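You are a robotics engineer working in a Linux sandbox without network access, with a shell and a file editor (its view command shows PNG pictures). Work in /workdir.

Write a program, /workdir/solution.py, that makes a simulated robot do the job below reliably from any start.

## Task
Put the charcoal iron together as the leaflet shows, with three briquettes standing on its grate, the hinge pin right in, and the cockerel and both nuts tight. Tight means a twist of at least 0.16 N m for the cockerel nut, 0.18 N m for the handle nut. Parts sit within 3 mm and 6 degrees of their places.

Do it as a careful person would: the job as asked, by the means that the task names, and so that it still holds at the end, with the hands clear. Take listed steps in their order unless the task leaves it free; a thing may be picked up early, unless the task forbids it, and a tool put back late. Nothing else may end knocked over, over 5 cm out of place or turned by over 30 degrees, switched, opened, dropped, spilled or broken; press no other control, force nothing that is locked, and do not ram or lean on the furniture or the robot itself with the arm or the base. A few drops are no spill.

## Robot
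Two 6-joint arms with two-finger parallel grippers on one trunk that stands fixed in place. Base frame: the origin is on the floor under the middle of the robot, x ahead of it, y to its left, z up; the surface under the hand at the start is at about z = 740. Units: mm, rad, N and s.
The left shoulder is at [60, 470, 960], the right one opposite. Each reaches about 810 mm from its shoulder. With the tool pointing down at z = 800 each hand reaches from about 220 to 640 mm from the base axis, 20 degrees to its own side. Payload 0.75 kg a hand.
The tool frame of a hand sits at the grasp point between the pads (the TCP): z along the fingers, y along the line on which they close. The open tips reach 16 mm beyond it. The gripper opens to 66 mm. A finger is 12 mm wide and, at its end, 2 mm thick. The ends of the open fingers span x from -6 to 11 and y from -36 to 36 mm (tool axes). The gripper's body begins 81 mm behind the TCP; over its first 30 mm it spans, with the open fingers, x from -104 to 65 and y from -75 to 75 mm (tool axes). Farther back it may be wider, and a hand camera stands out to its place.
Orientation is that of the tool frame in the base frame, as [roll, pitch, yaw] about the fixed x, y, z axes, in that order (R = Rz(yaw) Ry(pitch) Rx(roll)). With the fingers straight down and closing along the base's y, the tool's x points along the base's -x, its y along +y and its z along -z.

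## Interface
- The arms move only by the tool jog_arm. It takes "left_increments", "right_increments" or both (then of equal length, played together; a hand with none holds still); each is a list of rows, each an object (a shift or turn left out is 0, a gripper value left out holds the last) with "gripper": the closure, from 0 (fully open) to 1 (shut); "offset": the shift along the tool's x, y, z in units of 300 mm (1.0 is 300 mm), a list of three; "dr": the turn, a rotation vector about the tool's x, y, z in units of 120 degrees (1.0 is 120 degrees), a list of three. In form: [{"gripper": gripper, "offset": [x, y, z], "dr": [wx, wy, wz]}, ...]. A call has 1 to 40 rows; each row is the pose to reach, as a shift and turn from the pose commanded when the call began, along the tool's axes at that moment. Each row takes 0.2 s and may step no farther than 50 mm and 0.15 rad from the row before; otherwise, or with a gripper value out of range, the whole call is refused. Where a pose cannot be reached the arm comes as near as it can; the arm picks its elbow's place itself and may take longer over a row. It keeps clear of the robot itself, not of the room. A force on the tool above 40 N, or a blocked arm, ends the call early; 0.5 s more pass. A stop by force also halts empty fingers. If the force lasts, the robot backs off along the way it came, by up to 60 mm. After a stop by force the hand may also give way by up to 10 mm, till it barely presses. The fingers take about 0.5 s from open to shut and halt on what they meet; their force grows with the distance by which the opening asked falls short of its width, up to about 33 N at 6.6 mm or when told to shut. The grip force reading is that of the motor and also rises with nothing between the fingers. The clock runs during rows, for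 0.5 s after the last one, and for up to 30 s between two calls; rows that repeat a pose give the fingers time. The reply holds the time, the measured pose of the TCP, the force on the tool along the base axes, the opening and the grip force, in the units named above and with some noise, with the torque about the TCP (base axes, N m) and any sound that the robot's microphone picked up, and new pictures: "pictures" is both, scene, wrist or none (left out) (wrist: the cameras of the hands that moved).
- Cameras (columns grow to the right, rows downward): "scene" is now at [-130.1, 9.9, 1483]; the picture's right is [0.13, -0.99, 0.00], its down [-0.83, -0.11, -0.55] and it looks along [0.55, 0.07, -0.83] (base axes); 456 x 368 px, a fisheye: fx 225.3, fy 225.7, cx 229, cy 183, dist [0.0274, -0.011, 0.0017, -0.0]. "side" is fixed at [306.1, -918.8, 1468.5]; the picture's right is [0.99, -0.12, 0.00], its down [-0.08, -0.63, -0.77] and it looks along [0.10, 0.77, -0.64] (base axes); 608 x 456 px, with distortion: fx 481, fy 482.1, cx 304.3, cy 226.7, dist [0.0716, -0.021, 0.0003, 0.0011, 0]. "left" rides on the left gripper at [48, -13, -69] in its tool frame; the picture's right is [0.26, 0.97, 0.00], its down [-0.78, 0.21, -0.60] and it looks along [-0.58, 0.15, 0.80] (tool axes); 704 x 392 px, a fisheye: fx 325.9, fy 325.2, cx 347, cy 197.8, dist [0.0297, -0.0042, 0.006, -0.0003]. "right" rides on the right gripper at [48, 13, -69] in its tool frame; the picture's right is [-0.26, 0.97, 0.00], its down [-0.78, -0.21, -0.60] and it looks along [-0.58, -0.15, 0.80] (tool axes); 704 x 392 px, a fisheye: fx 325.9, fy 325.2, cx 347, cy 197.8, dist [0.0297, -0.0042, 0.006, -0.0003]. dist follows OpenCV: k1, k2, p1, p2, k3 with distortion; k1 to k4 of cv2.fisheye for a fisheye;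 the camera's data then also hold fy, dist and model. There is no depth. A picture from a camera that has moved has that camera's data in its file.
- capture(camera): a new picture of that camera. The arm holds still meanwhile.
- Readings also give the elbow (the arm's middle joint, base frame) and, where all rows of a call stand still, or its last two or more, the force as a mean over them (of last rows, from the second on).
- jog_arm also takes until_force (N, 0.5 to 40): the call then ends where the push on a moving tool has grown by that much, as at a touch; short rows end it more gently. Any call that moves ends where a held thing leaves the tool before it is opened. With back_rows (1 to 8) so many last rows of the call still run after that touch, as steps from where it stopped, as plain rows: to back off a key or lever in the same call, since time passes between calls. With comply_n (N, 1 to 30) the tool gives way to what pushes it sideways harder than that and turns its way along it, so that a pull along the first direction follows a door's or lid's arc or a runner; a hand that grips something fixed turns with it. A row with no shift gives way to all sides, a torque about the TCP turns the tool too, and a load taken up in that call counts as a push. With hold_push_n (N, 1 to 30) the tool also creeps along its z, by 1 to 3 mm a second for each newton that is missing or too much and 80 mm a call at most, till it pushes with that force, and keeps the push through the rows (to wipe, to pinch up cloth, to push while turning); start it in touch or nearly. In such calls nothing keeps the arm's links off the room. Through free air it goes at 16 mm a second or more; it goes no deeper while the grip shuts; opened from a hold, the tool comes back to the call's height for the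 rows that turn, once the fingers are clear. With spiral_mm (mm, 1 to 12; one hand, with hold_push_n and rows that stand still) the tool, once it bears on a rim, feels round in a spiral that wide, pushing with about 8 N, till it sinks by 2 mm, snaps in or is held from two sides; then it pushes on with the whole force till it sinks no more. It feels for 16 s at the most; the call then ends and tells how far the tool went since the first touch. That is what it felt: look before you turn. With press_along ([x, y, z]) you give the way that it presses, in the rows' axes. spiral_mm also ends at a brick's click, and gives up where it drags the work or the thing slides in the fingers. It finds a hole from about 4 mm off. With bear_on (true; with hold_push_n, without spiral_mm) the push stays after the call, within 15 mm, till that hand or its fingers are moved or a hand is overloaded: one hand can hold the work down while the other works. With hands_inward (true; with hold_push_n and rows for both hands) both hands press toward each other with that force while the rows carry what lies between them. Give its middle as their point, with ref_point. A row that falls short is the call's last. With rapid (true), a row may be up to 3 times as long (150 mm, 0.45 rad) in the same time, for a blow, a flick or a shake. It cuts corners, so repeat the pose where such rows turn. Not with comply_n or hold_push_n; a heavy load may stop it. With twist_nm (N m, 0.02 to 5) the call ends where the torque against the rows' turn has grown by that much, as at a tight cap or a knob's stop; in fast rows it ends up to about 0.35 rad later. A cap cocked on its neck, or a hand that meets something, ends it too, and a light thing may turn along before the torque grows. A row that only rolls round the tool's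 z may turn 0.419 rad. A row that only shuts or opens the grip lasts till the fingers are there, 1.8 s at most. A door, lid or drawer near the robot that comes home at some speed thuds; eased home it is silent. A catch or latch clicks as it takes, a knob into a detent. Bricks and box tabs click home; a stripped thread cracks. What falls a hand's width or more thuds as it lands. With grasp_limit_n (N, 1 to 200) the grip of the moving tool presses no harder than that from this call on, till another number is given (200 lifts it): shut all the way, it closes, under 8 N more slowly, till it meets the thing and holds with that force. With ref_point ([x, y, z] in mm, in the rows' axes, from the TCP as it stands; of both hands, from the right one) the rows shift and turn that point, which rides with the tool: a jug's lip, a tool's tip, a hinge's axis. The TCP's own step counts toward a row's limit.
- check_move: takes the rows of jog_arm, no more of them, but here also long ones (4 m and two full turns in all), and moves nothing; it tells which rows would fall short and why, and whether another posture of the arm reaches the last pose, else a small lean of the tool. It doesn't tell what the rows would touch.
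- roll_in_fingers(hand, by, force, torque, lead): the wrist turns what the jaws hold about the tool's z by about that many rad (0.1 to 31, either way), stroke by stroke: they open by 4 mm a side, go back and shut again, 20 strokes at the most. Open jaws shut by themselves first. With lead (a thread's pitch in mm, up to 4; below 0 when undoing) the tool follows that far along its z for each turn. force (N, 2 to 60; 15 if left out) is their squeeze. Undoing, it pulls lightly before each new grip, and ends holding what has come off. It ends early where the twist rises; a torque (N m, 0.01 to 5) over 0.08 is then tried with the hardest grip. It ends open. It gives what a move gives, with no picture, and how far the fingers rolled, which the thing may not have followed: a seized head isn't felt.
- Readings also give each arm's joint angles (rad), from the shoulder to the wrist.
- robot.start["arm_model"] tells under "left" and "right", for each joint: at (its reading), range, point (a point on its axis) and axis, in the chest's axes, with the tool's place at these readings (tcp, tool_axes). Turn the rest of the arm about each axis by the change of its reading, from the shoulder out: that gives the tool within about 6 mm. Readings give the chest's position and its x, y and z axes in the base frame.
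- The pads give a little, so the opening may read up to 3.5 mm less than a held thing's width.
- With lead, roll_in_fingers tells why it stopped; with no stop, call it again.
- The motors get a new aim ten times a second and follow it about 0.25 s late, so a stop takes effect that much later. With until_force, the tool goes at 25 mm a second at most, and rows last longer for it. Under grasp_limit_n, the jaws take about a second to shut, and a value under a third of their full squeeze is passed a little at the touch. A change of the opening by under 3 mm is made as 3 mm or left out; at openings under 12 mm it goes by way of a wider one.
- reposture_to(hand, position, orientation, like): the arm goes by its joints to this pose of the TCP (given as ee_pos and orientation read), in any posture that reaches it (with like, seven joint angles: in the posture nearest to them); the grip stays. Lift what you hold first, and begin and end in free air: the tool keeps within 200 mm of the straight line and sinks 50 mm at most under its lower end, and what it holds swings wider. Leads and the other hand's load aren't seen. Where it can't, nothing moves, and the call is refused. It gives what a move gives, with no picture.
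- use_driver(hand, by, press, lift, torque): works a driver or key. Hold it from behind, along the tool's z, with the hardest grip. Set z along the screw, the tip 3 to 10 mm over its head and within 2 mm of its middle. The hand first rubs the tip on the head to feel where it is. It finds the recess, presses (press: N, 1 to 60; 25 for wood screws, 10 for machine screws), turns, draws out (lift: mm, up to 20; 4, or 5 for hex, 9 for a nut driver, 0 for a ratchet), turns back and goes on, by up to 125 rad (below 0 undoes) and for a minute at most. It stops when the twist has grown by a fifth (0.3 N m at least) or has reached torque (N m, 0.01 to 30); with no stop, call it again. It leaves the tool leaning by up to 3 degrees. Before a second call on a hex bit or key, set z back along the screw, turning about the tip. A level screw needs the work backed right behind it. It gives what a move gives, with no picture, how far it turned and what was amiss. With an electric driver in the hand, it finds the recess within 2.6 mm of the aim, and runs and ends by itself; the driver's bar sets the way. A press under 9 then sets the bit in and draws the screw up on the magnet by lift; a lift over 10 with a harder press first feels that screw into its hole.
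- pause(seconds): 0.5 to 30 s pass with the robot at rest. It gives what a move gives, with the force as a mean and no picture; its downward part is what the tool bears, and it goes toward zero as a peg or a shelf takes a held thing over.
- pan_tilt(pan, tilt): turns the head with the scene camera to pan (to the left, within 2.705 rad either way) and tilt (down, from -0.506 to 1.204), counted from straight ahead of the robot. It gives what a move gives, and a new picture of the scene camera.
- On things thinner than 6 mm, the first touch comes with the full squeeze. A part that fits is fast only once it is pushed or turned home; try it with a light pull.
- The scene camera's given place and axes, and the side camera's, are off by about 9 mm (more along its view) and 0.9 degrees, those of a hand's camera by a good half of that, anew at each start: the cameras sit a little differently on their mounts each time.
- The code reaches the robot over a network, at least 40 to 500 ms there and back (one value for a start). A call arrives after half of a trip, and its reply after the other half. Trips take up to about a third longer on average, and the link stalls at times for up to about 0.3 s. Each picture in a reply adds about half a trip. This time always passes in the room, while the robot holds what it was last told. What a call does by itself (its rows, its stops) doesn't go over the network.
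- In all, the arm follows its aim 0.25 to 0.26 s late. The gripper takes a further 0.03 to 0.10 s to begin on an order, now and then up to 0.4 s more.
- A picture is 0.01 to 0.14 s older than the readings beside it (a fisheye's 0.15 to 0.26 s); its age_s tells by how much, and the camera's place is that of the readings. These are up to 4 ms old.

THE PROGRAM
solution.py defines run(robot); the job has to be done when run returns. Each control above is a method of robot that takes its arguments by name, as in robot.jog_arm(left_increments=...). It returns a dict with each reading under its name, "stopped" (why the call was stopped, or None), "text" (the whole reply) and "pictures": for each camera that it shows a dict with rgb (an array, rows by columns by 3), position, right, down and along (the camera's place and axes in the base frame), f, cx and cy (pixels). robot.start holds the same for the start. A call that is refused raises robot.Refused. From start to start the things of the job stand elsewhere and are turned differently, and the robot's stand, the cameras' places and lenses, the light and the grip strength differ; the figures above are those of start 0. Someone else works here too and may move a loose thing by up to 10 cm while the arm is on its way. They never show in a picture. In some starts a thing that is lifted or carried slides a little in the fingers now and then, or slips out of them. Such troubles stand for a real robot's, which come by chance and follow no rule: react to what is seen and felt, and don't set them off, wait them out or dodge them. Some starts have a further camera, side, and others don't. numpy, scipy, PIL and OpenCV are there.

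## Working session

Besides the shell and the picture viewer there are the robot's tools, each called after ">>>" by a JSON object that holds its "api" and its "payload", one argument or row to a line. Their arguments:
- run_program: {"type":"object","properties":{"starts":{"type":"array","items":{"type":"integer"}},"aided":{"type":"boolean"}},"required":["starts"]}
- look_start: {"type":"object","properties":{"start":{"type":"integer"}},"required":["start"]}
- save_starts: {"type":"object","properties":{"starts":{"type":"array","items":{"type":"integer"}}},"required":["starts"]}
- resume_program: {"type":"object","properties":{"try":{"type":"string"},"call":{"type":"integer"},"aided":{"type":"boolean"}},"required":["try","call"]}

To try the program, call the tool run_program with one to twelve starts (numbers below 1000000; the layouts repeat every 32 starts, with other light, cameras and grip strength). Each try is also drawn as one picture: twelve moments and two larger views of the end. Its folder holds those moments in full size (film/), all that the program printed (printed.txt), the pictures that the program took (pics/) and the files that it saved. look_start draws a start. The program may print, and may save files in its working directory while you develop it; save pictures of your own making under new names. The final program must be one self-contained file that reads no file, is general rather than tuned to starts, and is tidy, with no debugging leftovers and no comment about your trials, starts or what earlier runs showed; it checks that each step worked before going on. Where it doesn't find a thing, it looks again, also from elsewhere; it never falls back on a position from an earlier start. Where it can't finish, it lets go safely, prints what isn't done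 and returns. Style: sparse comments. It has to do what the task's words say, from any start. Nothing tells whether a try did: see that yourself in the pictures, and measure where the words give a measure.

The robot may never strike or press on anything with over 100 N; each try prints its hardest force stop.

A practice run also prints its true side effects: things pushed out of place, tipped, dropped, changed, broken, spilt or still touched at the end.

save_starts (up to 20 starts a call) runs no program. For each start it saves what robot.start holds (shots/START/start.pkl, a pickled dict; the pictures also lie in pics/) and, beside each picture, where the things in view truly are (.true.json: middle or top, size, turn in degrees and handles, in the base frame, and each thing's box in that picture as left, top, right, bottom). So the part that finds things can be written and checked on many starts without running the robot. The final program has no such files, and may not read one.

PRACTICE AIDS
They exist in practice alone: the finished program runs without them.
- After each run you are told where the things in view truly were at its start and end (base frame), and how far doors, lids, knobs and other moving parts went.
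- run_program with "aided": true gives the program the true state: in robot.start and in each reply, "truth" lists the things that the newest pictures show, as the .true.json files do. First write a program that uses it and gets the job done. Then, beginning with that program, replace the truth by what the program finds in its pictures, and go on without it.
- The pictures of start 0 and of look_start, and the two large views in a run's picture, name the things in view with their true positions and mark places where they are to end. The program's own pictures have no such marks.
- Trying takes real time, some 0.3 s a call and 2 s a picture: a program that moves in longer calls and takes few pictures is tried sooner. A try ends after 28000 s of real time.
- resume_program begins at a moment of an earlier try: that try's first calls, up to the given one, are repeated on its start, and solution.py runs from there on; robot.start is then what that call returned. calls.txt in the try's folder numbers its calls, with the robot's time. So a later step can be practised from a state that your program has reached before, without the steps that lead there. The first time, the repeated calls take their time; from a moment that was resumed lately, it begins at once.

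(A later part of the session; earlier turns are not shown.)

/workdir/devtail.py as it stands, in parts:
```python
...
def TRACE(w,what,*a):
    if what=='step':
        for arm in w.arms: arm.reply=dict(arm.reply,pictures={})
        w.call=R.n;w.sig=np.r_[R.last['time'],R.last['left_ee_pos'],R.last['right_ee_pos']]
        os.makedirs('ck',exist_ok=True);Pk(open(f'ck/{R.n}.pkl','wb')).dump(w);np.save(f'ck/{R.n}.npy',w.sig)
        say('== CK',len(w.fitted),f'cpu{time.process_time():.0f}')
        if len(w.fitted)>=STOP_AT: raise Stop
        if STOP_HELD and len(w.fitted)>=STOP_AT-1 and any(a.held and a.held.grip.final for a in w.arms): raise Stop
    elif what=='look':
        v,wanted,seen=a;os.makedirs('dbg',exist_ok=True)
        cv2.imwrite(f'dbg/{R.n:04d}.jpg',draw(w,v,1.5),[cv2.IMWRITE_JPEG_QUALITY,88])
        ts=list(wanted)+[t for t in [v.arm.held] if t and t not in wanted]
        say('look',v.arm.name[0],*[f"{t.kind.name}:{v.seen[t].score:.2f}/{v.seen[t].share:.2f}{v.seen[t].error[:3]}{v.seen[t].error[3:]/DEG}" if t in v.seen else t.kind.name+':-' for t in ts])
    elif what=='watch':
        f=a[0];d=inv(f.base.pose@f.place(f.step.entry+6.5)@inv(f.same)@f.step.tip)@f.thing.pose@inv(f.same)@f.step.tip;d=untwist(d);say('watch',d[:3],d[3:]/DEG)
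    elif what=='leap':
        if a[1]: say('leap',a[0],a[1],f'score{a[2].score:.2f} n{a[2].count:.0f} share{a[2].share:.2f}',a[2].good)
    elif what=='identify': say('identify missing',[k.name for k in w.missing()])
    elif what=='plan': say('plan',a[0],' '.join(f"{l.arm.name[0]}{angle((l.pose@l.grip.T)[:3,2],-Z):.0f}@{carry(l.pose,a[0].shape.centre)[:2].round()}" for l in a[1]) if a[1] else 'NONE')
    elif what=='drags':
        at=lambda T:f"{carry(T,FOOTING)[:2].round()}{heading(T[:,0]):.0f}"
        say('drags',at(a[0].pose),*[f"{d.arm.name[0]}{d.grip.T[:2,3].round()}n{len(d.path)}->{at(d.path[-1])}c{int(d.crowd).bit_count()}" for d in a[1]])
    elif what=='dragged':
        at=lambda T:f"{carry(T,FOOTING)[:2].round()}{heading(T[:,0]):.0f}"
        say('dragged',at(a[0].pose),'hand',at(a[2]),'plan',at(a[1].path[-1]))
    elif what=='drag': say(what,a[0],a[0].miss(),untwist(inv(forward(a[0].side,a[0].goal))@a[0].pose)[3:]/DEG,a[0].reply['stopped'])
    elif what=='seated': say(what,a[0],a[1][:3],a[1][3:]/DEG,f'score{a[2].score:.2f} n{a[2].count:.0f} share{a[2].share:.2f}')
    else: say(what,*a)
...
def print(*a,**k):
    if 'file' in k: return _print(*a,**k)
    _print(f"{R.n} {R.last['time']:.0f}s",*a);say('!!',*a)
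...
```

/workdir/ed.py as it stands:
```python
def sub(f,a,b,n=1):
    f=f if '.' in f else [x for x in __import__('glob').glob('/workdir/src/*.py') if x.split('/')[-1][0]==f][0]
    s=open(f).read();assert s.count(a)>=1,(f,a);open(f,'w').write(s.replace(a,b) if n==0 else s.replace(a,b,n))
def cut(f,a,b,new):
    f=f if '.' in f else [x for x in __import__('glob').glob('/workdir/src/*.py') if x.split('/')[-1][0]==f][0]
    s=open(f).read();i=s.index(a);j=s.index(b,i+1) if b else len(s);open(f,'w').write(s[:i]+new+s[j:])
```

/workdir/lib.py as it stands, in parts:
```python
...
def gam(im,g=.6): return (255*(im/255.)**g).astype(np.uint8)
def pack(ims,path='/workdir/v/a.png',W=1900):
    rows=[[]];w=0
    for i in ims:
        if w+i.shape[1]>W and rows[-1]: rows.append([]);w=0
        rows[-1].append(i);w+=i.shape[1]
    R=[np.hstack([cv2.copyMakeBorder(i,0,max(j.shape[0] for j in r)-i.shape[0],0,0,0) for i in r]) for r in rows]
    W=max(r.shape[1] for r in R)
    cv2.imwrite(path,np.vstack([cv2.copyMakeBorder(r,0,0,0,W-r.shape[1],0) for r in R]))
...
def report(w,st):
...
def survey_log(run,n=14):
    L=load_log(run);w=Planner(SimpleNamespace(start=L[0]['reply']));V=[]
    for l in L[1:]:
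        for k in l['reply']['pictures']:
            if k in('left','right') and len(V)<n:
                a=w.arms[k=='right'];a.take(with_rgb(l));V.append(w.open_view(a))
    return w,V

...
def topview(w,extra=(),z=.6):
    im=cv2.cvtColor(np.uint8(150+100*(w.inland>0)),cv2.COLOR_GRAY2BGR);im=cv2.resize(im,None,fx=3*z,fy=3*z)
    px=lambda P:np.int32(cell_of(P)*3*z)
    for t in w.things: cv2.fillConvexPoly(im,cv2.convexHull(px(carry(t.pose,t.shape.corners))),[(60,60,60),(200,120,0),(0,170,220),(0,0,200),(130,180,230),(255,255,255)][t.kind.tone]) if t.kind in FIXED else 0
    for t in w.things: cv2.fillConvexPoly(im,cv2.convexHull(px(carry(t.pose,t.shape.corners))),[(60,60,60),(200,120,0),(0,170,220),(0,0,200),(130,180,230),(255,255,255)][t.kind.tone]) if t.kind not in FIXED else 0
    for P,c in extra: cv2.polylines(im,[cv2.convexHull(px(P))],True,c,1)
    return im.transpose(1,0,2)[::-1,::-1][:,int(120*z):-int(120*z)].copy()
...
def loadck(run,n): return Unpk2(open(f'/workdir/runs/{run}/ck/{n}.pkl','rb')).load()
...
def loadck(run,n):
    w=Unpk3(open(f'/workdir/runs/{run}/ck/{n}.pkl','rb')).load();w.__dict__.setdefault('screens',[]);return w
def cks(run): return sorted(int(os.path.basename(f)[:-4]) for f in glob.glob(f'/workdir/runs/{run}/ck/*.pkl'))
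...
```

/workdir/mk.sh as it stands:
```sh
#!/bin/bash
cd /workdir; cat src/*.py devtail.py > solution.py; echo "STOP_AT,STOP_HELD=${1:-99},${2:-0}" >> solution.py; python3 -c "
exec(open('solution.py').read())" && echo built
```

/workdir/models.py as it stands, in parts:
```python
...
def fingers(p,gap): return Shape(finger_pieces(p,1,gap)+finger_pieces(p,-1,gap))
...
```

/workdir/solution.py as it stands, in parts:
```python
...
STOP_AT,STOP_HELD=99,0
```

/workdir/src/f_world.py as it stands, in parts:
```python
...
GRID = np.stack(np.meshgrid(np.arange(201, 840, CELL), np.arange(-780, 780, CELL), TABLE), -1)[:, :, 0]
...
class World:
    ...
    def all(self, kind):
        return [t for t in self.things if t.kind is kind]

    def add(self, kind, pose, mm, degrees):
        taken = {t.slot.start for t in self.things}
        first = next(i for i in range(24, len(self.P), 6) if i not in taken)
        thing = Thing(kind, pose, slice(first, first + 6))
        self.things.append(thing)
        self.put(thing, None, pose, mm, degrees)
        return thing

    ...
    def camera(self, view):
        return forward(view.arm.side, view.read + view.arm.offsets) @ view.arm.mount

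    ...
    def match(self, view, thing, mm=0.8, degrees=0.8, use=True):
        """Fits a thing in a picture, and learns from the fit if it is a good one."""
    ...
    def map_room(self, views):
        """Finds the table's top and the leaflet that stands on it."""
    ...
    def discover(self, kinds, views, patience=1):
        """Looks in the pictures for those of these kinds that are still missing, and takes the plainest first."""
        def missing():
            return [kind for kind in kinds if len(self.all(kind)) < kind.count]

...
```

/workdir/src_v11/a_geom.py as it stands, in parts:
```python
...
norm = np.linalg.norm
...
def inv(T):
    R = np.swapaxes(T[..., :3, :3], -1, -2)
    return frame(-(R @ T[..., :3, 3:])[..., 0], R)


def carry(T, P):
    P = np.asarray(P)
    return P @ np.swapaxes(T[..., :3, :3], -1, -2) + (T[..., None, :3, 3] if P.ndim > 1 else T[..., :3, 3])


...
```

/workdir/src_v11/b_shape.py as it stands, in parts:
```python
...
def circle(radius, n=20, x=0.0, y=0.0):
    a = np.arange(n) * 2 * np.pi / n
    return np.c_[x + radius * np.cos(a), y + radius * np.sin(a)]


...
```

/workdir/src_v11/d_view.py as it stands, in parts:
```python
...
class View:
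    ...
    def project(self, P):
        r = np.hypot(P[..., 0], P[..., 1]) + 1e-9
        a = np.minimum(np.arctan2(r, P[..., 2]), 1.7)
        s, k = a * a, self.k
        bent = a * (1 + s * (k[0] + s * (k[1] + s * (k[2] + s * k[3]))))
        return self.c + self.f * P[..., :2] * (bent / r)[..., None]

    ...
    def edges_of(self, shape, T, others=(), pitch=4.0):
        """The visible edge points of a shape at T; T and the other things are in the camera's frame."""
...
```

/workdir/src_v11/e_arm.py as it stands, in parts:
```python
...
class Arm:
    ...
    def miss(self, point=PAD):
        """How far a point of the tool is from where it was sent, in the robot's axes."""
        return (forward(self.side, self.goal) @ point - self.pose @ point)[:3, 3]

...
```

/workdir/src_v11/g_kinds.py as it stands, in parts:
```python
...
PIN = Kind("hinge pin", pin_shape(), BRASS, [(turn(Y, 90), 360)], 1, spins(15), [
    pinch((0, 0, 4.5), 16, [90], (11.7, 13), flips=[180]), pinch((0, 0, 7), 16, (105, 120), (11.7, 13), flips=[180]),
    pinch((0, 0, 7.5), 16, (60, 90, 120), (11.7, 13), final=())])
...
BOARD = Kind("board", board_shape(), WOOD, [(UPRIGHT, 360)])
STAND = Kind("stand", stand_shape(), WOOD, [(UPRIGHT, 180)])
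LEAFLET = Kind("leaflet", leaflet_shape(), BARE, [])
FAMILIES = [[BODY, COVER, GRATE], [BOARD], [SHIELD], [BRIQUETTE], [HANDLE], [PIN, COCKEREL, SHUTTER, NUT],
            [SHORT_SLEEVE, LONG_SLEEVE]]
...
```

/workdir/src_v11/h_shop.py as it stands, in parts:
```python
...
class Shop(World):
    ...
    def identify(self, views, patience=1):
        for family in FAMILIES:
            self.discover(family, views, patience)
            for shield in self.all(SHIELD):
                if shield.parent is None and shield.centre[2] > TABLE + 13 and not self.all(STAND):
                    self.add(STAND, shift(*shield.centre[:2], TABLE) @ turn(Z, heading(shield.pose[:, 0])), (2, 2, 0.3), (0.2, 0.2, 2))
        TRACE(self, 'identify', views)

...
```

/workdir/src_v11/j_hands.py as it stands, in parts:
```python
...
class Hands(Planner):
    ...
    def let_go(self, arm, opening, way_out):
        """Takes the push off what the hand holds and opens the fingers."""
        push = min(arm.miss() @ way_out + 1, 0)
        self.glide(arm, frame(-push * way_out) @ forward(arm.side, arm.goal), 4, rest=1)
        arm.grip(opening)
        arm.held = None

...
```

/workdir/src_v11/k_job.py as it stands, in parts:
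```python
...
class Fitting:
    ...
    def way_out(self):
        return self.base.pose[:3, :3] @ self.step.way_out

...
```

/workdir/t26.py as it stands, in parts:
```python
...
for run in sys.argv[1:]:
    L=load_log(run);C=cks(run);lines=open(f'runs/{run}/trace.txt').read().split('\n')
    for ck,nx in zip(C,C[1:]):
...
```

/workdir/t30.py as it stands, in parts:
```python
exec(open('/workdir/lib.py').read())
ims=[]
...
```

View /workdir/v/a.png

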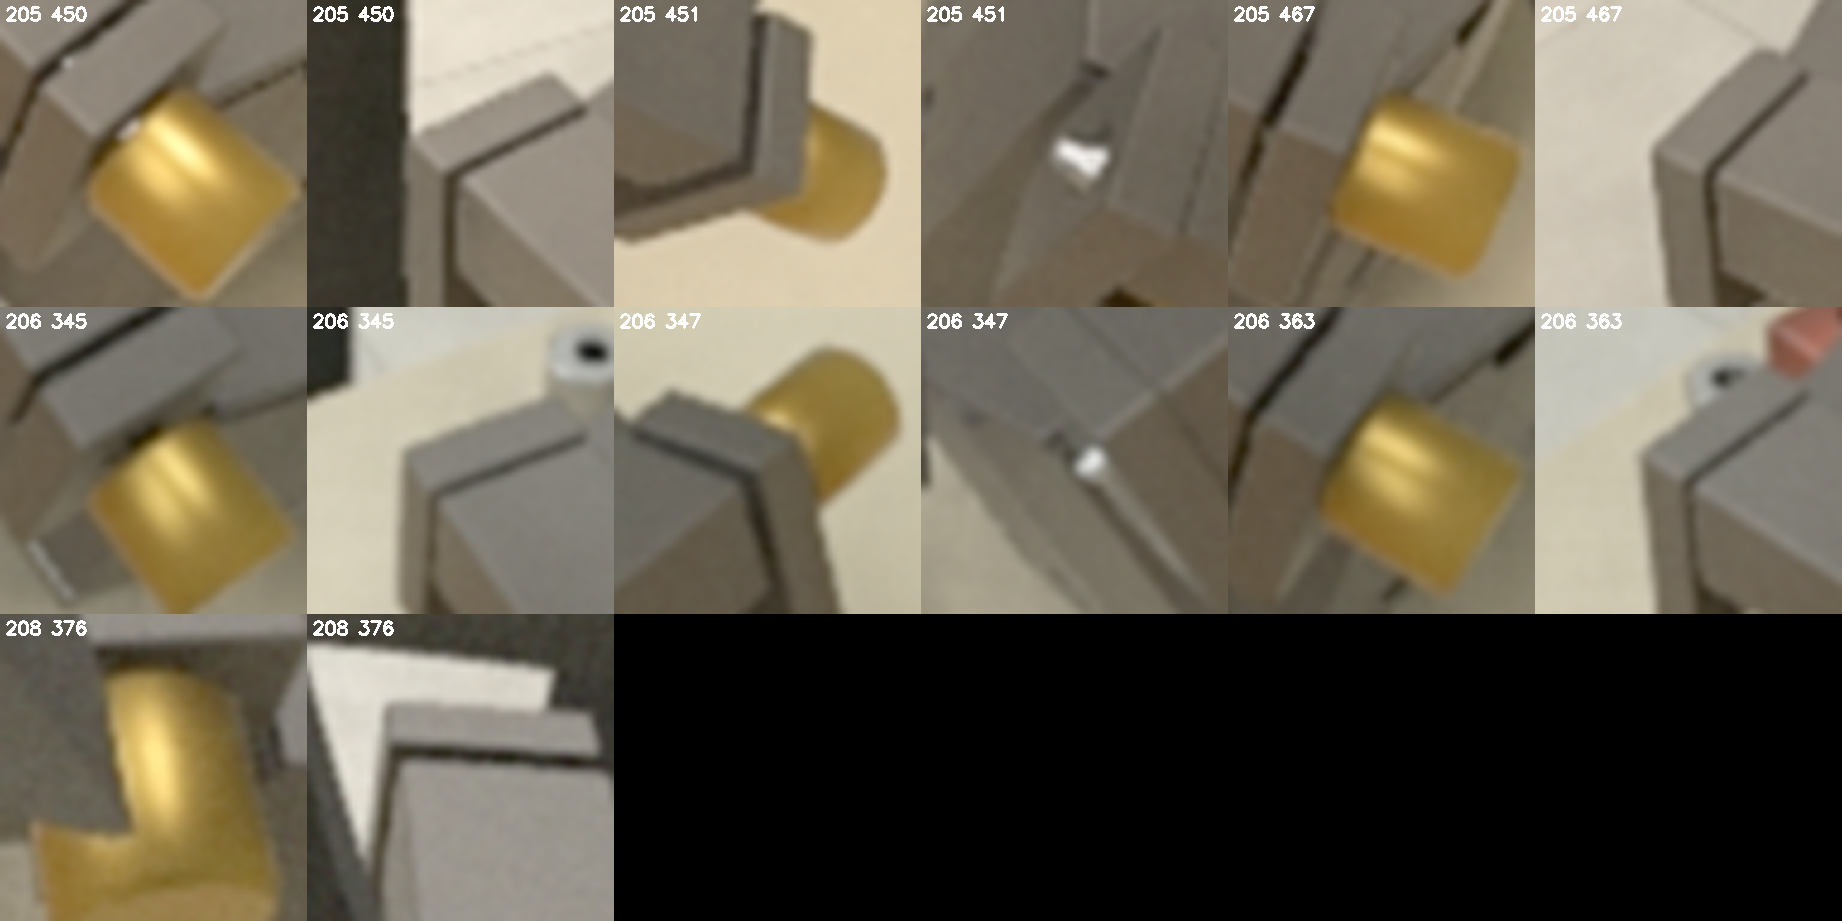

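```bash
cd /workdir; export OMP_NUM_THREADS=1; cat > /tmp/e.py <<'EOF'
exec(open('/workdir/ed.py').read())
sub('j','push = min(arm.miss() @ way_out + 1, 0)','push = min(arm.miss() @ way_out + 3 - 2 * way_out[2], 0)')
sub('j','"""Takes the push off what the hand holds and opens the fingers."""','"""Takes most of the push off what the hand holds and opens the fingers."""')
sub('/workdir/devtail.py','if len(w.fitted)>=STOP_AT: raise Stop','if len(w.fitted)>=STOP_AT and w.surveyed: raise Stop')
EOF
python3 /tmp/e.py; ./mk.sh 0 0
```

```text
built
```

>>> {"api": "run_program", "payload": {
  "starts": [241,243,245,246,248,249,250,253],
  "aided": true
}}

```text
start 241: the program ran to its end; ended at 88 s after 22 calls; force stops 0; side effects: none; picture: runs/037_start241/film.png
truly, at the start (base frame, mm): charcoal iron body middle [513.0, -46.0, 787.0], turned -15.0 degrees; air shutter middle [609.0, -171.0, 746.0], turned 172.0 degrees; fire grate middle [477.0, 280.0, 768.0], turned -95.0 degrees; charcoal briquette middle [611.0, 473.0, 762.0], turned -164.0 degrees; charcoal briquette middle [690.0, 294.0, 762.0], turned 148.0 degrees; charcoal briquette middle [480.0, 138.0, 762.0], turned 83.0 degrees; iron lid middle [317.0, 284.0, 792.0], turned -95.0 degrees; hinge pin middle [379.0, -369.0, 756.0], turned -94.0 degrees; heat shield middle [486.0, -288.0, 759.0], turned -92.0 degrees; wooden handle middle [304.0, 16.0, 752.0], turned -107.0 degrees; short sleeve middle [351.0, -178.0, 758.0], turned -165.0 degrees; long sleeve middle [701.0, -267.0, 759.0], turned 138.0 degrees; short sleeve middle [565.0, -244.0, 750.0], turned -46.0 degrees; long sleeve middle [277.0, -176.0, 767.0], turned -60.0 degrees; cockerel nut middle [400.0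, -541.0, 749.0], turned -59.0 degrees; handle nut middle [598.0, -365.0, 747.0], turned -5.0 degrees
truly, at the end (base frame, mm): charcoal iron body middle [513.0, -46.0, 787.0], turned -15.0 degrees; air shutter middle [609.0, -171.0, 746.0], turned 172.0 degrees; fire grate middle [477.0, 280.0, 768.0], turned -95.0 degrees; charcoal briquette middle [611.0, 473.0, 762.0], turned -164.0 degrees; charcoal briquette middle [690.0, 294.0, 762.0], turned 148.0 degrees; charcoal briquette middle [480.0, 138.0, 762.0], turned 83.0 degrees; iron lid middle [317.0, 284.0, 792.0], turned -95.0 degrees; hinge pin middle [379.0, -369.0, 756.0], turned -94.0 degrees; heat shield middle [486.0, -288.0, 759.0], turned -92.0 degrees; wooden handle middle [304.0, 16.0, 752.0], turned -107.0 degrees; short sleeve middle [351.0, -178.0, 758.0], turned -165.0 degrees; long sleeve middle [701.0, -267.0, 759.0], turned 138.0 degrees; short sleeve middle [565.0, -244.0, 750.0], turned -46.0 degrees; long sleeve middle [277.0, -176.0, 767.0], turned -60.0 degrees; cockerel nut middle [400.0, -541.0, 749.0], turned -59.0 degrees; handle nut middle [598.0, -365.0, 747.0], turned -5.0 degrees
fitted 0 calls 22 t 87.7 cpu 45

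start 243: the program ran to its end; ended at 88 s after 23 calls; force stops 0; side effects: none; picture: runs/037_start243/film.png
truly, at the start (base frame, mm): charcoal iron body middle [494.0, -24.0, 787.0], turned 92.0 degrees; air shutter middle [293.0, -25.0, 746.0], turned -135.0 degrees; fire grate middle [515.0, 301.0, 768.0], turned -4.0 degrees; charcoal briquette middle [604.0, 503.0, 762.0], turned -101.0 degrees; charcoal briquette middle [636.0, 416.0, 762.0], turned -85.0 degrees; charcoal briquette middle [488.0, 169.0, 762.0], turned -29.0 degrees; iron lid middle [327.0, 266.0, 792.0], turned -97.0 degrees; hinge pin middle [431.0, -370.0, 756.0], turned -90.0 degrees; heat shield middle [562.0, -320.0, 759.0], turned -61.0 degrees; wooden handle middle [603.0, -53.0, 752.0], turned -92.0 degrees; short sleeve middle [276.0, -317.0, 750.0], turned -82.0 degrees; long sleeve middle [412.0, -218.0, 767.0], turned -90.0 degrees; short sleeve middle [286.0, -506.0, 750.0], turned -106.0 degrees; long sleeve middle [302.0, -126.0, 759.0], turned 112.0 degrees; cockerel nut middle [356.0, -294.0, 758.0], turned -3.0 degrees; handle nut middle [521.0, -431.0, 747.0], turned 133.0 degrees
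truly, at the end (base frame, mm): charcoal iron body middle [494.0, -24.0, 787.0], turned 92.0 degrees; air shutter middle [293.0, -25.0, 746.0], turned -135.0 degrees; fire grate middle [515.0, 301.0, 768.0], turned -4.0 degrees; charcoal briquette middle [604.0, 503.0, 762.0], turned -101.0 degrees; charcoal briquette middle [636.0, 416.0, 762.0], turned -85.0 degrees; charcoal briquette middle [488.0, 169.0, 762.0], turned -29.0 degrees; iron lid middle [327.0, 266.0, 792.0], turned -97.0 degrees; hinge pin middle [431.0, -370.0, 756.0], turned -90.0 degrees; heat shield middle [562.0, -320.0, 759.0], turned -61.0 degrees; wooden handle middle [603.0, -53.0, 752.0], turned -92.0 degrees; short sleeve middle [276.0, -317.0, 750.0], turned -82.0 degrees; long sleeve middle [412.0, -218.0, 767.0], turned -90.0 degrees; short sleeve middle [286.0, -506.0, 750.0], turned -106.0 degrees; long sleeve middle [302.0, -126.0, 759.0], turned 112.0 degrees; cockerel nut middle [356.0, -294.0, 758.0], turned -3.0 degrees; handle nut middle [521.0, -431.0, 747.0], turned 133.0 degrees
fitted 0 calls 23 t 87.7 cpu 37

start 245: the program ran to its end; ended at 89 s after 23 calls; force stops 0; side effects: none; picture: runs/037_start245/film.png
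truly, at the start (base frame, mm): charcoal iron body middle [487.0, -93.0, 787.0], turned 6.0 degrees; air shutter middle [600.0, -523.0, 746.0], turned -113.0 degrees; fire grate middle [461.0, 211.0, 768.0], turned -81.0 degrees; charcoal briquette middle [598.0, 316.0, 762.0], turned 19.0 degrees; charcoal briquette middle [681.0, 217.0, 762.0], turned 70.0 degrees; charcoal briquette middle [598.0, 76.0, 762.0], turned 48.0 degrees; iron lid middle [291.0, 172.0, 792.0], turned -97.0 degrees; hinge pin middle [338.0, -444.0, 756.0], turned -102.0 degrees; heat shield middle [509.0, -437.0, 759.0], turned -81.0 degrees; wooden handle middle [279.0, -45.0, 752.0], turned -87.0 degrees; short sleeve middle [332.0, -110.0, 750.0], turned 61.0 degrees; long sleeve middle [383.0, -277.0, 767.0], turned -6.0 degrees; short sleeve middle [308.0, -162.0, 750.0], turned 49.0 degrees; long sleeve middle [360.0, -550.0, 759.0], turned -139.0 degrees; cockerel nut middle [407.0, -629.0, 749.0], turned 172.0 degrees; handle nut middle [489.0, -560.0, 747.0], turned 72.0 degrees
truly, at the end (base frame, mm): charcoal iron body middle [487.0, -93.0, 787.0], turned 6.0 degrees; air shutter middle [600.0, -523.0, 746.0], turned -113.0 degrees; fire grate middle [461.0, 211.0, 768.0], turned -81.0 degrees; charcoal briquette middle [598.0, 316.0, 762.0], turned 19.0 degrees; charcoal briquette middle [681.0, 217.0, 762.0], turned 70.0 degrees; charcoal briquette middle [598.0, 76.0, 762.0], turned 48.0 degrees; iron lid middle [291.0, 172.0, 792.0], turned -97.0 degrees; hinge pin middle [338.0, -444.0, 756.0], turned -102.0 degrees; heat shield middle [509.0, -437.0, 759.0], turned -81.0 degrees; wooden handle middle [279.0, -45.0, 752.0], turned -87.0 degrees; short sleeve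 middle [332.0, -110.0, 750.0], turned 61.0 degrees; long sleeve middle [383.0, -277.0, 767.0], turned -6.0 degrees; short sleeve middle [308.0, -162.0, 750.0], turned 49.0 degrees; long sleeve middle [360.0, -550.0, 759.0], turned -139.0 degrees; cockerel nut middle [407.0, -629.0, 749.0], turned 172.0 degrees; handle nut middle [489.0, -560.0, 747.0], turned 72.0 degrees
fitted 0 calls 23 t 88.4 cpu 42

start 246: the program ran to its end; ended at 204 s after 46 calls; force stops 0; side effects: none; picture: runs/037_start246/film.png
truly, at the start (base frame, mm): charcoal iron body middle [525.0, -66.0, 787.0], turned -91.0 degrees; air shutter middle [687.0, -326.0, 746.0], turned -150.0 degrees; fire grate middle [464.0, 212.0, 768.0], turned -89.0 degrees; charcoal briquette middle [713.0, 290.0, 762.0], turned -98.0 degrees; charcoal briquette middle [583.0, 288.0, 762.0], turned 62.0 degrees; charcoal briquette middle [578.0, 97.0, 762.0], turned -32.0 degrees; iron lid middle [324.0, 258.0, 792.0], turned -96.0 degrees; hinge pin middle [411.0, -389.0, 756.0], turned -91.0 degrees; heat shield middle [561.0, -305.0, 759.0], turned -106.0 degrees; wooden handle middle [388.0, -39.0, 752.0], turned 145.0 degrees; short sleeve middle [654.0, -137.0, 750.0], turned -150.0 degrees; long sleeve middle [262.0, -288.0, 747.0], turned -91.0 degrees; short sleeve middle [439.0, -147.0, 750.0], turned -121.0 degrees; long sleeve middle [477.0, -343.0, 747.0], turned -90.0 degrees; cockerel nut middle [337.0, -496.0, 749.0], turned 56.0 degrees; handle nut middle [481.0, -553.0, 747.0], turned 88.0 degrees
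truly, at the end (base frame, mm): charcoal iron body middle [525.0, -66.0, 787.0], turned -91.0 degrees; air shutter middle [687.0, -326.0, 746.0], turned -150.0 degrees; fire grate middle [464.0, 212.0, 768.0], turned -89.0 degrees; charcoal briquette middle [713.0, 290.0, 762.0], turned -98.0 degrees; charcoal briquette middle [583.0, 288.0, 762.0], turned 62.0 degrees; charcoal briquette middle [578.0, 97.0, 762.0], turned -32.0 degrees; iron lid middle [324.0, 258.0, 792.0], turned -96.0 degrees; hinge pin middle [411.0, -389.0, 756.0], turned -91.0 degrees; heat shield middle [561.0, -305.0, 759.0], turned -106.0 degrees; wooden handle middle [388.0, -39.0, 752.0], turned 145.0 degrees; short sleeve middle [654.0, -137.0, 750.0], turned -150.0 degrees; long sleeve middle [262.0, -288.0, 747.0], turned -91.0 degrees; short sleeve middle [439.0, -147.0, 750.0], turned -121.0 degrees; long sleeve middle [477.0, -343.0, 747.0], turned -90.0 degrees; cockerel nut middle [337.0, -496.0, 749.0], turned 56.0 degrees; handle nut middle [481.0, -553.0, 747.0], turned 88.0 degrees
fitted 0 calls 46 t 203.4 cpu 55

start 248: the program ran to its end; ended at 206 s after 43 calls; force stops 0; side effects: none; picture: runs/037_start248/film.png
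truly, at the start (base frame, mm): charcoal iron body middle [516.0, -4.0, 787.0], turned -92.0 degrees; air shutter middle [388.0, -109.0, 746.0], turned -83.0 degrees; fire grate middle [508.0, 240.0, 768.0], turned -84.0 degrees; charcoal briquette middle [443.0, 458.0, 762.0], turned 169.0 degrees; charcoal briquette middle [748.0, 381.0, 762.0], turned -179.0 degrees; charcoal briquette middle [673.0, 257.0, 762.0], turned 167.0 degrees; iron lid middle [342.0, 200.0, 792.0], turned 87.0 degrees; hinge pin middle [431.0, -370.0, 756.0], turned -90.0 degrees; heat shield middle [542.0, -330.0, 759.0], turned -98.0 degrees; wooden handle middle [619.0, 109.0, 752.0], turned -77.0 degrees; short sleeve middle [319.0, 17.0, 750.0], turned 146.0 degrees; long sleeve middle [378.0, -288.0, 767.0], turned -168.0 degrees; short sleeve middle [306.0, -132.0, 750.0], turned 123.0 degrees; long sleeve middle [390.0, -463.0, 759.0], turned -23.0 degrees; cockerel nut middle [450.0, -494.0, 749.0], turned -85.0 degrees; handle nut middle [516.0, -453.0, 747.0], turned -33.0 degrees
truly, at the end (base frame, mm): charcoal iron body middle [516.0, -4.0, 787.0], turned -92.0 degrees; air shutter middle [388.0, -109.0, 746.0], turned -83.0 degrees; fire grate middle [508.0, 240.0, 768.0], turned -84.0 degrees; charcoal briquette middle [443.0, 458.0, 762.0], turned 169.0 degrees; charcoal briquette middle [748.0, 381.0, 762.0], turned -179.0 degrees; charcoal briquette middle [673.0, 257.0, 762.0], turned 167.0 degrees; iron lid middle [342.0, 200.0, 792.0], turned 87.0 degrees; hinge pin middle [431.0, -370.0, 756.0], turned -90.0 degrees; heat shield middle [542.0, -330.0, 759.0], turned -98.0 degrees; wooden handle middle [619.0, 109.0, 752.0], turned -77.0 degrees; short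 sleeve middle [319.0, 17.0, 750.0], turned 146.0 degrees; long sleeve middle [378.0, -288.0, 767.0], turned -168.0 degrees; short sleeve middle [306.0, -132.0, 750.0], turned 123.0 degrees; long sleeve middle [390.0, -463.0, 759.0], turned -23.0 degrees; cockerel nut middle [450.0, -494.0, 749.0], turned -85.0 degrees; handle nut middle [516.0, -453.0, 747.0], turned -33.0 degrees
fitted 0 calls 43 t 205.3 cpu 54

start 249: the program ran to its end; ended at 89 s after 23 calls; force stops 0; side effects: none; picture: runs/037_start249/film.png
truly, at the start (base frame, mm): charcoal iron body middle [456.0, -38.0, 787.0], turned -92.0 degrees; air shutter middle [570.0, -122.0, 746.0], turned -1.0 degrees; fire grate middle [462.0, 188.0, 768.0], turned 93.0 degrees; charcoal briquette middle [464.0, 344.0, 762.0], turned -77.0 degrees; charcoal briquette middle [566.0, 155.0, 762.0], turned 177.0 degrees; charcoal briquette middle [586.0, 20.0, 762.0], turned -41.0 degrees; iron lid middle [273.0, 156.0, 792.0], turned -93.0 degrees; hinge pin middle [381.0, -420.0, 756.0], turned -90.0 degrees; heat shield middle [567.0, -319.0, 759.0], turned -70.0 degrees; wooden handle middle [280.0, -127.0, 752.0], turned 79.0 degrees; short sleeve middle [356.0, -169.0, 750.0], turned 36.0 degrees; long sleeve middle [454.0, -324.0, 759.0], turned -30.0 degrees; short sleeve middle [317.0, -23.0, 750.0], turned -137.0 degrees; long sleeve middle [398.0, -545.0, 759.0], turned 5.0 degrees; cockerel nut middle [341.0, -563.0, 749.0], turned 179.0 degrees; handle nut middle [525.0, -437.0, 747.0], turned 62.0 degrees
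truly, at the end (base frame, mm): charcoal iron body middle [456.0, -38.0, 787.0], turned -92.0 degrees; air shutter middle [570.0, -122.0, 746.0], turned -1.0 degrees; fire grate middle [462.0, 188.0, 768.0], turned 93.0 degrees; charcoal briquette middle [464.0, 344.0, 762.0], turned -77.0 degrees; charcoal briquette middle [566.0, 155.0, 762.0], turned 177.0 degrees; charcoal briquette middle [586.0, 20.0, 762.0], turned -41.0 degrees; iron lid middle [273.0, 156.0, 792.0], turned -93.0 degrees; hinge pin middle [381.0, -420.0, 756.0], turned -90.0 degrees; heat shield middle [567.0, -319.0, 759.0], turned -70.0 degrees; wooden handle middle [280.0, -127.0, 752.0], turned 79.0 degrees; short sleeve middle [356.0, -169.0, 750.0], turned 36.0 degrees; long sleeve middle [454.0, -324.0, 759.0], turned -30.0 degrees; short sleeve middle [317.0, -23.0, 750.0], turned -137.0 degrees; long sleeve middle [398.0, -545.0, 759.0], turned 5.0 degrees; cockerel nut middle [341.0, -563.0, 749.0], turned 179.0 degrees; handle nut middle [525.0, -437.0, 747.0], turned 62.0 degrees
fitted 0 calls 23 t 88.4 cpu 55

start 250: the program ran to its end; ended at 79 s after 24 calls; force stops 0; side effects: none; picture: runs/037_start250/film.png
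truly, at the start (base frame, mm): charcoal iron body middle [565.0, 8.0, 787.0], turned 178.0 degrees; air shutter middle [680.0, -99.0, 746.0], turned 79.0 degrees; fire grate middle [525.0, 318.0, 768.0], turned -82.0 degrees; charcoal briquette middle [553.0, 497.0, 762.0], turned -58.0 degrees; charcoal briquette middle [655.0, 359.0, 762.0], turned 66.0 degrees; charcoal briquette middle [706.0, 227.0, 762.0], turned 44.0 degrees; iron lid middle [381.0, 349.0, 792.0], turned -88.0 degrees; hinge pin middle [461.0, -281.0, 756.0], turned -90.0 degrees; heat shield middle [597.0, -203.0, 759.0], turned -97.0 degrees; wooden handle middle [523.0, 147.0, 752.0], turned -6.0 degrees; short sleeve middle [425.0, -213.0, 758.0], turned 83.0 degrees; long sleeve middle [402.0, 49.0, 759.0], turned -15.0 degrees; short sleeve middle [558.0, -94.0, 750.0], turned -62.0 degrees; long sleeve middle [304.0, -148.0, 759.0], turned 138.0 degrees; cockerel nut middle [425.0, -393.0, 749.0], turned -98.0 degrees; handle nut middle [586.0, -371.0, 747.0], turned -20.0 degrees
truly, at the end (base frame, mm): charcoal iron body middle [565.0, 8.0, 787.0], turned 178.0 degrees; air shutter middle [680.0, -99.0, 746.0], turned 79.0 degrees; fire grate middle [525.0, 318.0, 768.0], turned -82.0 degrees; charcoal briquette middle [553.0, 497.0, 762.0], turned -58.0 degrees; charcoal briquette middle [655.0, 359.0, 762.0], turned 66.0 degrees; charcoal briquette middle [706.0, 227.0, 762.0], turned 44.0 degrees; iron lid middle [381.0, 349.0, 792.0], turned -88.0 degrees; hinge pin middle [461.0, -281.0, 756.0], turned -90.0 degrees; heat shield middle [597.0, -203.0, 759.0], turned -97.0 degrees; wooden handle middle [523.0, 147.0, 752.0], turned -6.0 degrees; short sleeve middle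 [425.0, -213.0, 758.0], turned 83.0 degrees; long sleeve middle [402.0, 49.0, 759.0], turned -15.0 degrees; short sleeve middle [558.0, -94.0, 750.0], turned -62.0 degrees; long sleeve middle [304.0, -148.0, 759.0], turned 138.0 degrees; cockerel nut middle [425.0, -393.0, 749.0], turned -98.0 degrees; handle nut middle [586.0, -371.0, 747.0], turned -20.0 degrees
fitted 0 calls 24 t 79.1 cpu 49

start 253: the program ran to its end; ended at 78 s after 23 calls; force stops 0; side effects: none; picture: runs/037_start253/film.png
truly, at the start (base frame, mm): charcoal iron body middle [548.0, 19.0, 787.0], turned 76.0 degrees; air shutter middle [704.0, -286.0, 746.0], turned -27.0 degrees; fire grate middle [465.0, 409.0, 768.0], turned -12.0 degrees; charcoal briquette middle [618.0, 494.0, 762.0], turned -2.0 degrees; charcoal briquette middle [685.0, 328.0, 762.0], turned -104.0 degrees; charcoal briquette middle [584.0, 186.0, 762.0], turned -2.0 degrees; iron lid middle [306.0, 395.0, 792.0], turned -90.0 degrees; hinge pin middle [398.0, -407.0, 756.0], turned -88.0 degrees; heat shield middle [586.0, -243.0, 759.0], turned -90.0 degrees; wooden handle middle [345.0, -39.0, 752.0], turned 29.0 degrees; short sleeve middle [342.0, -120.0, 750.0], turned -82.0 degrees; long sleeve middle [423.0, -237.0, 767.0], turned -73.0 degrees; short sleeve middle [377.0, -253.0, 758.0], turned 75.0 degrees; long sleeve middle [561.0, -389.0, 759.0], turned -61.0 degrees; cockerel nut middle [293.0, -401.0, 757.0], turned 144.0 degrees; handle nut middle [492.0, -492.0, 747.0], turned -61.0 degrees
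truly, at the end (base frame, mm): charcoal iron body middle [548.0, 19.0, 787.0], turned 76.0 degrees; air shutter middle [704.0, -286.0, 746.0], turned -27.0 degrees; fire grate middle [465.0, 409.0, 768.0], turned -12.0 degrees; charcoal briquette middle [618.0, 494.0, 762.0], turned -2.0 degrees; charcoal briquette middle [685.0, 328.0, 762.0], turned -104.0 degrees; charcoal briquette middle [584.0, 186.0, 762.0], turned -2.0 degrees; iron lid middle [306.0, 395.0, 792.0], turned -90.0 degrees; hinge pin middle [398.0, -407.0, 756.0], turned -88.0 degrees; heat shield middle [586.0, -243.0, 759.0], turned -90.0 degrees; wooden handle middle [345.0, -39.0, 752.0], turned 29.0 degrees; short sleeve middle [342.0, -120.0, 750.0], turned -82.0 degrees; long sleeve middle [423.0, -237.0, 767.0], turned -73.0 degrees; short sleeve middle [377.0, -253.0, 758.0], turned 75.0 degrees; long sleeve middle [561.0, -389.0, 759.0], turned -61.0 degrees; cockerel nut middle [293.0, -401.0, 757.0], turned 144.0 degrees; handle nut middle [492.0, -492.0, 747.0], turned -61.0 degrees
fitted 0 calls 23 t 77.7 cpu 38
```

```bash
cd /workdir; export OMP_NUM_THREADS=1; cat > t31.py <<'EOF'
exec(open('/workdir/lib.py').read())
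ims=[]
for st in (241,243,245,246,248,249,250,253):
    run=f'037_start{st}';w=loadck(run,cks(run)[-1])
    print(st,'front',GRID[0,np.argmax(w.inland[260]>0),0],w.bounds[:,1],bool(w.all(LEAFLET)),bool(w.all(STAND)),bool(w.all(BOARD)),report(w,st))
    print('   ',[l.split('missing')[1].strip() for l in open(f'runs/{run}/trace.txt') if 'missing' in l])
    ims.append(topview(w,z=.45))
pack(ims)
EOF
python3 t31.py
```

```text
241 front 237.0 [-671.  665.] True True True bod65 lid75 gra55 shi74 bri79 bri73 bri76 han67 hin45 coc59 shu72 nut76 nut78 sho70 sho65 lon70 lon63 off [-1. -2.  0.]
    ['[]', '[]']
243 front 243.0 [-668.  668.] True True True bod63 lid77 gra61 shi77 bri81 bri79 bri82 han69 hin47 coc61 shu76 nut72 nut74 sho72 sho69 lon82 lon70 off [ 6. -0.  0.]
    ['[]', '[]']
245 front 204.0 [-776.  566.] True True True bod70 lid78 gra58 shi74 bri82 bri81 bri81 han66 hin52 coc55 shu74 nut71 nut66 sho77 sho72 lon76 lon55 off [ 1. -2. -0.]
    ['[]', '[]']
246 front 240.0 [-725.  617.] True True True bod63 lid73 gra56 shi78 bri77 bri77 bri75 han60 hin45 coc62 shu72 nut72 nut63 sho68 sho66 lon61 lon67 off [ 2. -4.  0.]
    ["['hinge pin', 'long sleeve']", "['hinge pin']", '[]']
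248 front 237.0 [-674.  665.] True True True bod58 lid73 gra55 shi77 bri79 bri80 bri77 han74 MISSING hinge pin coc62 shu75 nut72 nut74 sho73 sho73 lon78 lon65 off [ 0. -1.  0.]
    ["['hinge pin']", "['hinge pin']", "['hinge pin']"]
249 front 204.0 [-722.  617.] True True True bod60 lid76 gra58 shi74 bri83 bri80 bri83 han58 hin44 coc55 shu75 nut76 nut71 sho73 sho71 lon84 lon83 off [-8. -1. -0.]
    ['[]', '[]']
250 front 288.0 [-623.  713.] True True True bod68 lid76 gra58 shi81 bri77 bri77 bri80 han76 hin53 coc59 shu75 nut70 nut74 sho75 sho68 lon76 lon74 off [ 2. -2.  0.]
    ['[]', '[]']
253 front 240.0 [-671.  665.] True True True bod65 lid75 gra61 shi78 bri78 bri81 bri78 han68 hin46 coc59 shu72 nut72 nut74 sho74 sho71 lon82 lon68 off [ 1. -1.  0.]
    ['[]', '[]']
```

View /workdir/v/a.png

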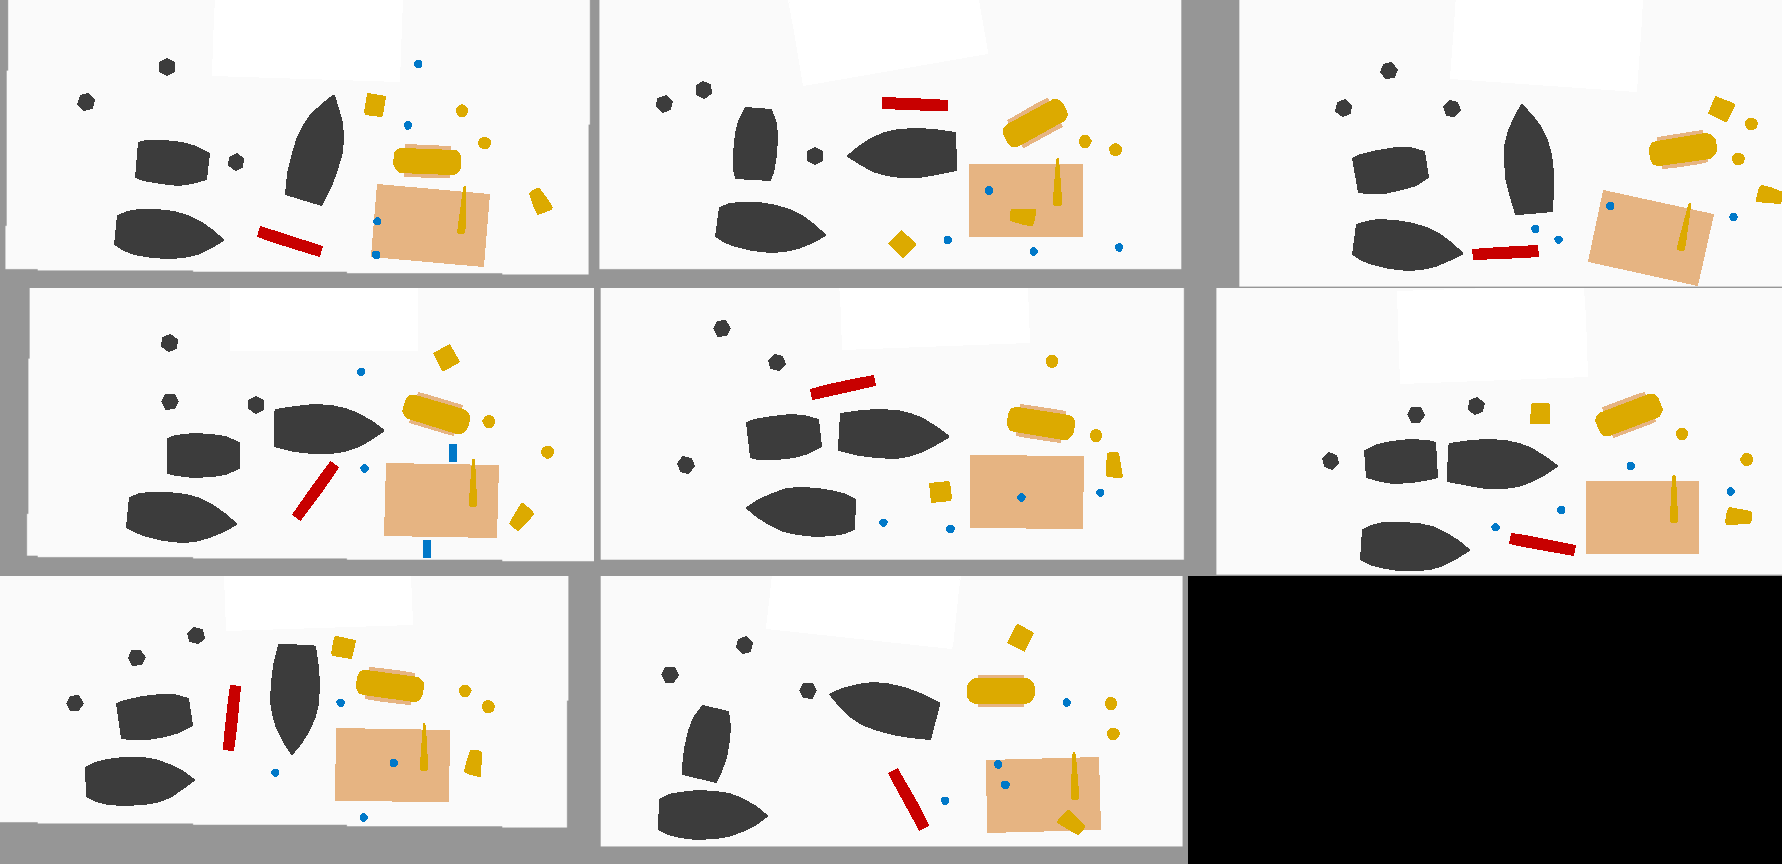

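```bash
cd /workdir; export OMP_NUM_THREADS=1; cat > t32.py <<'EOF'
exec(open('/workdir/lib.py').read())
for st in (241,243,245,246,249,250,253):
    run=f'037_start{st}';w=loadck(run,cks(run)[-1]);T=inv(w.all(BOARD)[0].pose)@w.all(PIN)[0].pose
    print(st,T[:3,3],T[:3,2])
run='037_start248'
w,V=survey_log(run,28)
for f in FAMILIES[:2]: w.discover(f,V[:14])
w.map_room(V[:14]);w.identify(V[:14]);print([k.name for k in w.missing()])
DEBUG=True
w.discover([PIN],V[:14],2)
pose=w.all(BOARD)[0].pose@T
t=w.add(PIN,pose,1,1);ims=[]
for i,v in enumerate(V):
    f=w.match(v,t,use=False)
    if f.count>0:
        print(i,f'score{f.score:.2f} n{f.count:.0f} share{f.share:.2f} doubt{f.doubt:.1f}',f.good,round(norm(w.camera(v)[:3,3]-t.centre)))
        uv=v.project(carry(inv(w.camera(v)),t.centre));im=cv2.getRectSubPix(gam(v.rgb)[...,::-1].copy(),(150,150),tuple(map(float,uv)));im=cv2.resize(im,None,fx=2.5,fy=2.5,interpolation=cv2.INTER_CUBIC)
        e=v.edges_of(t.shape,f.T,[],5)
        for x,y in (v.project(carry(f.T,e.P))-uv+75)*2.5: cv2.circle(im,(int(x*16),int(y*16)),10,(0,0,255),-1,16,4)
        cv2.putText(im,f"{i} {f.score:.2f}",(5,20),0,.6,(255,255,255),2);ims.append(im)
pack(ims[:15])
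EOF
python3 t32.py
```

```text
241 [-11.33 -69.68  17.37] [ 1.  0. -0.]
243 [-11.06 -70.08  14.89] [ 1.   -0.01  0.  ]
245 [-11.46 -69.93  17.  ] [ 1.    0.01 -0.01]
246 [-11.3  -69.92  15.57] [1.   0.01 0.02]
249 [-10.83 -69.95  16.05] [1.   0.01 0.01]
250 [-11.36 -70.28  17.  ] [1.   0.   0.01]
253 [-11.43 -70.3   16.99] [ 1.    0.   -0.02]
['hinge pin']
    [ 384. -372.  753.] hinge pin 0.32
7 score0.39 n229 share1.00 doubt0.1 True 334
10 score0.48 n207 share1.00 doubt0.7 True 365
13 score0.40 n93 share0.45 doubt0.3 True 367
21 score0.60 n104 share0.30 doubt0.0 True 254
24 score0.38 n294 share0.97 doubt0.5 True 262
```

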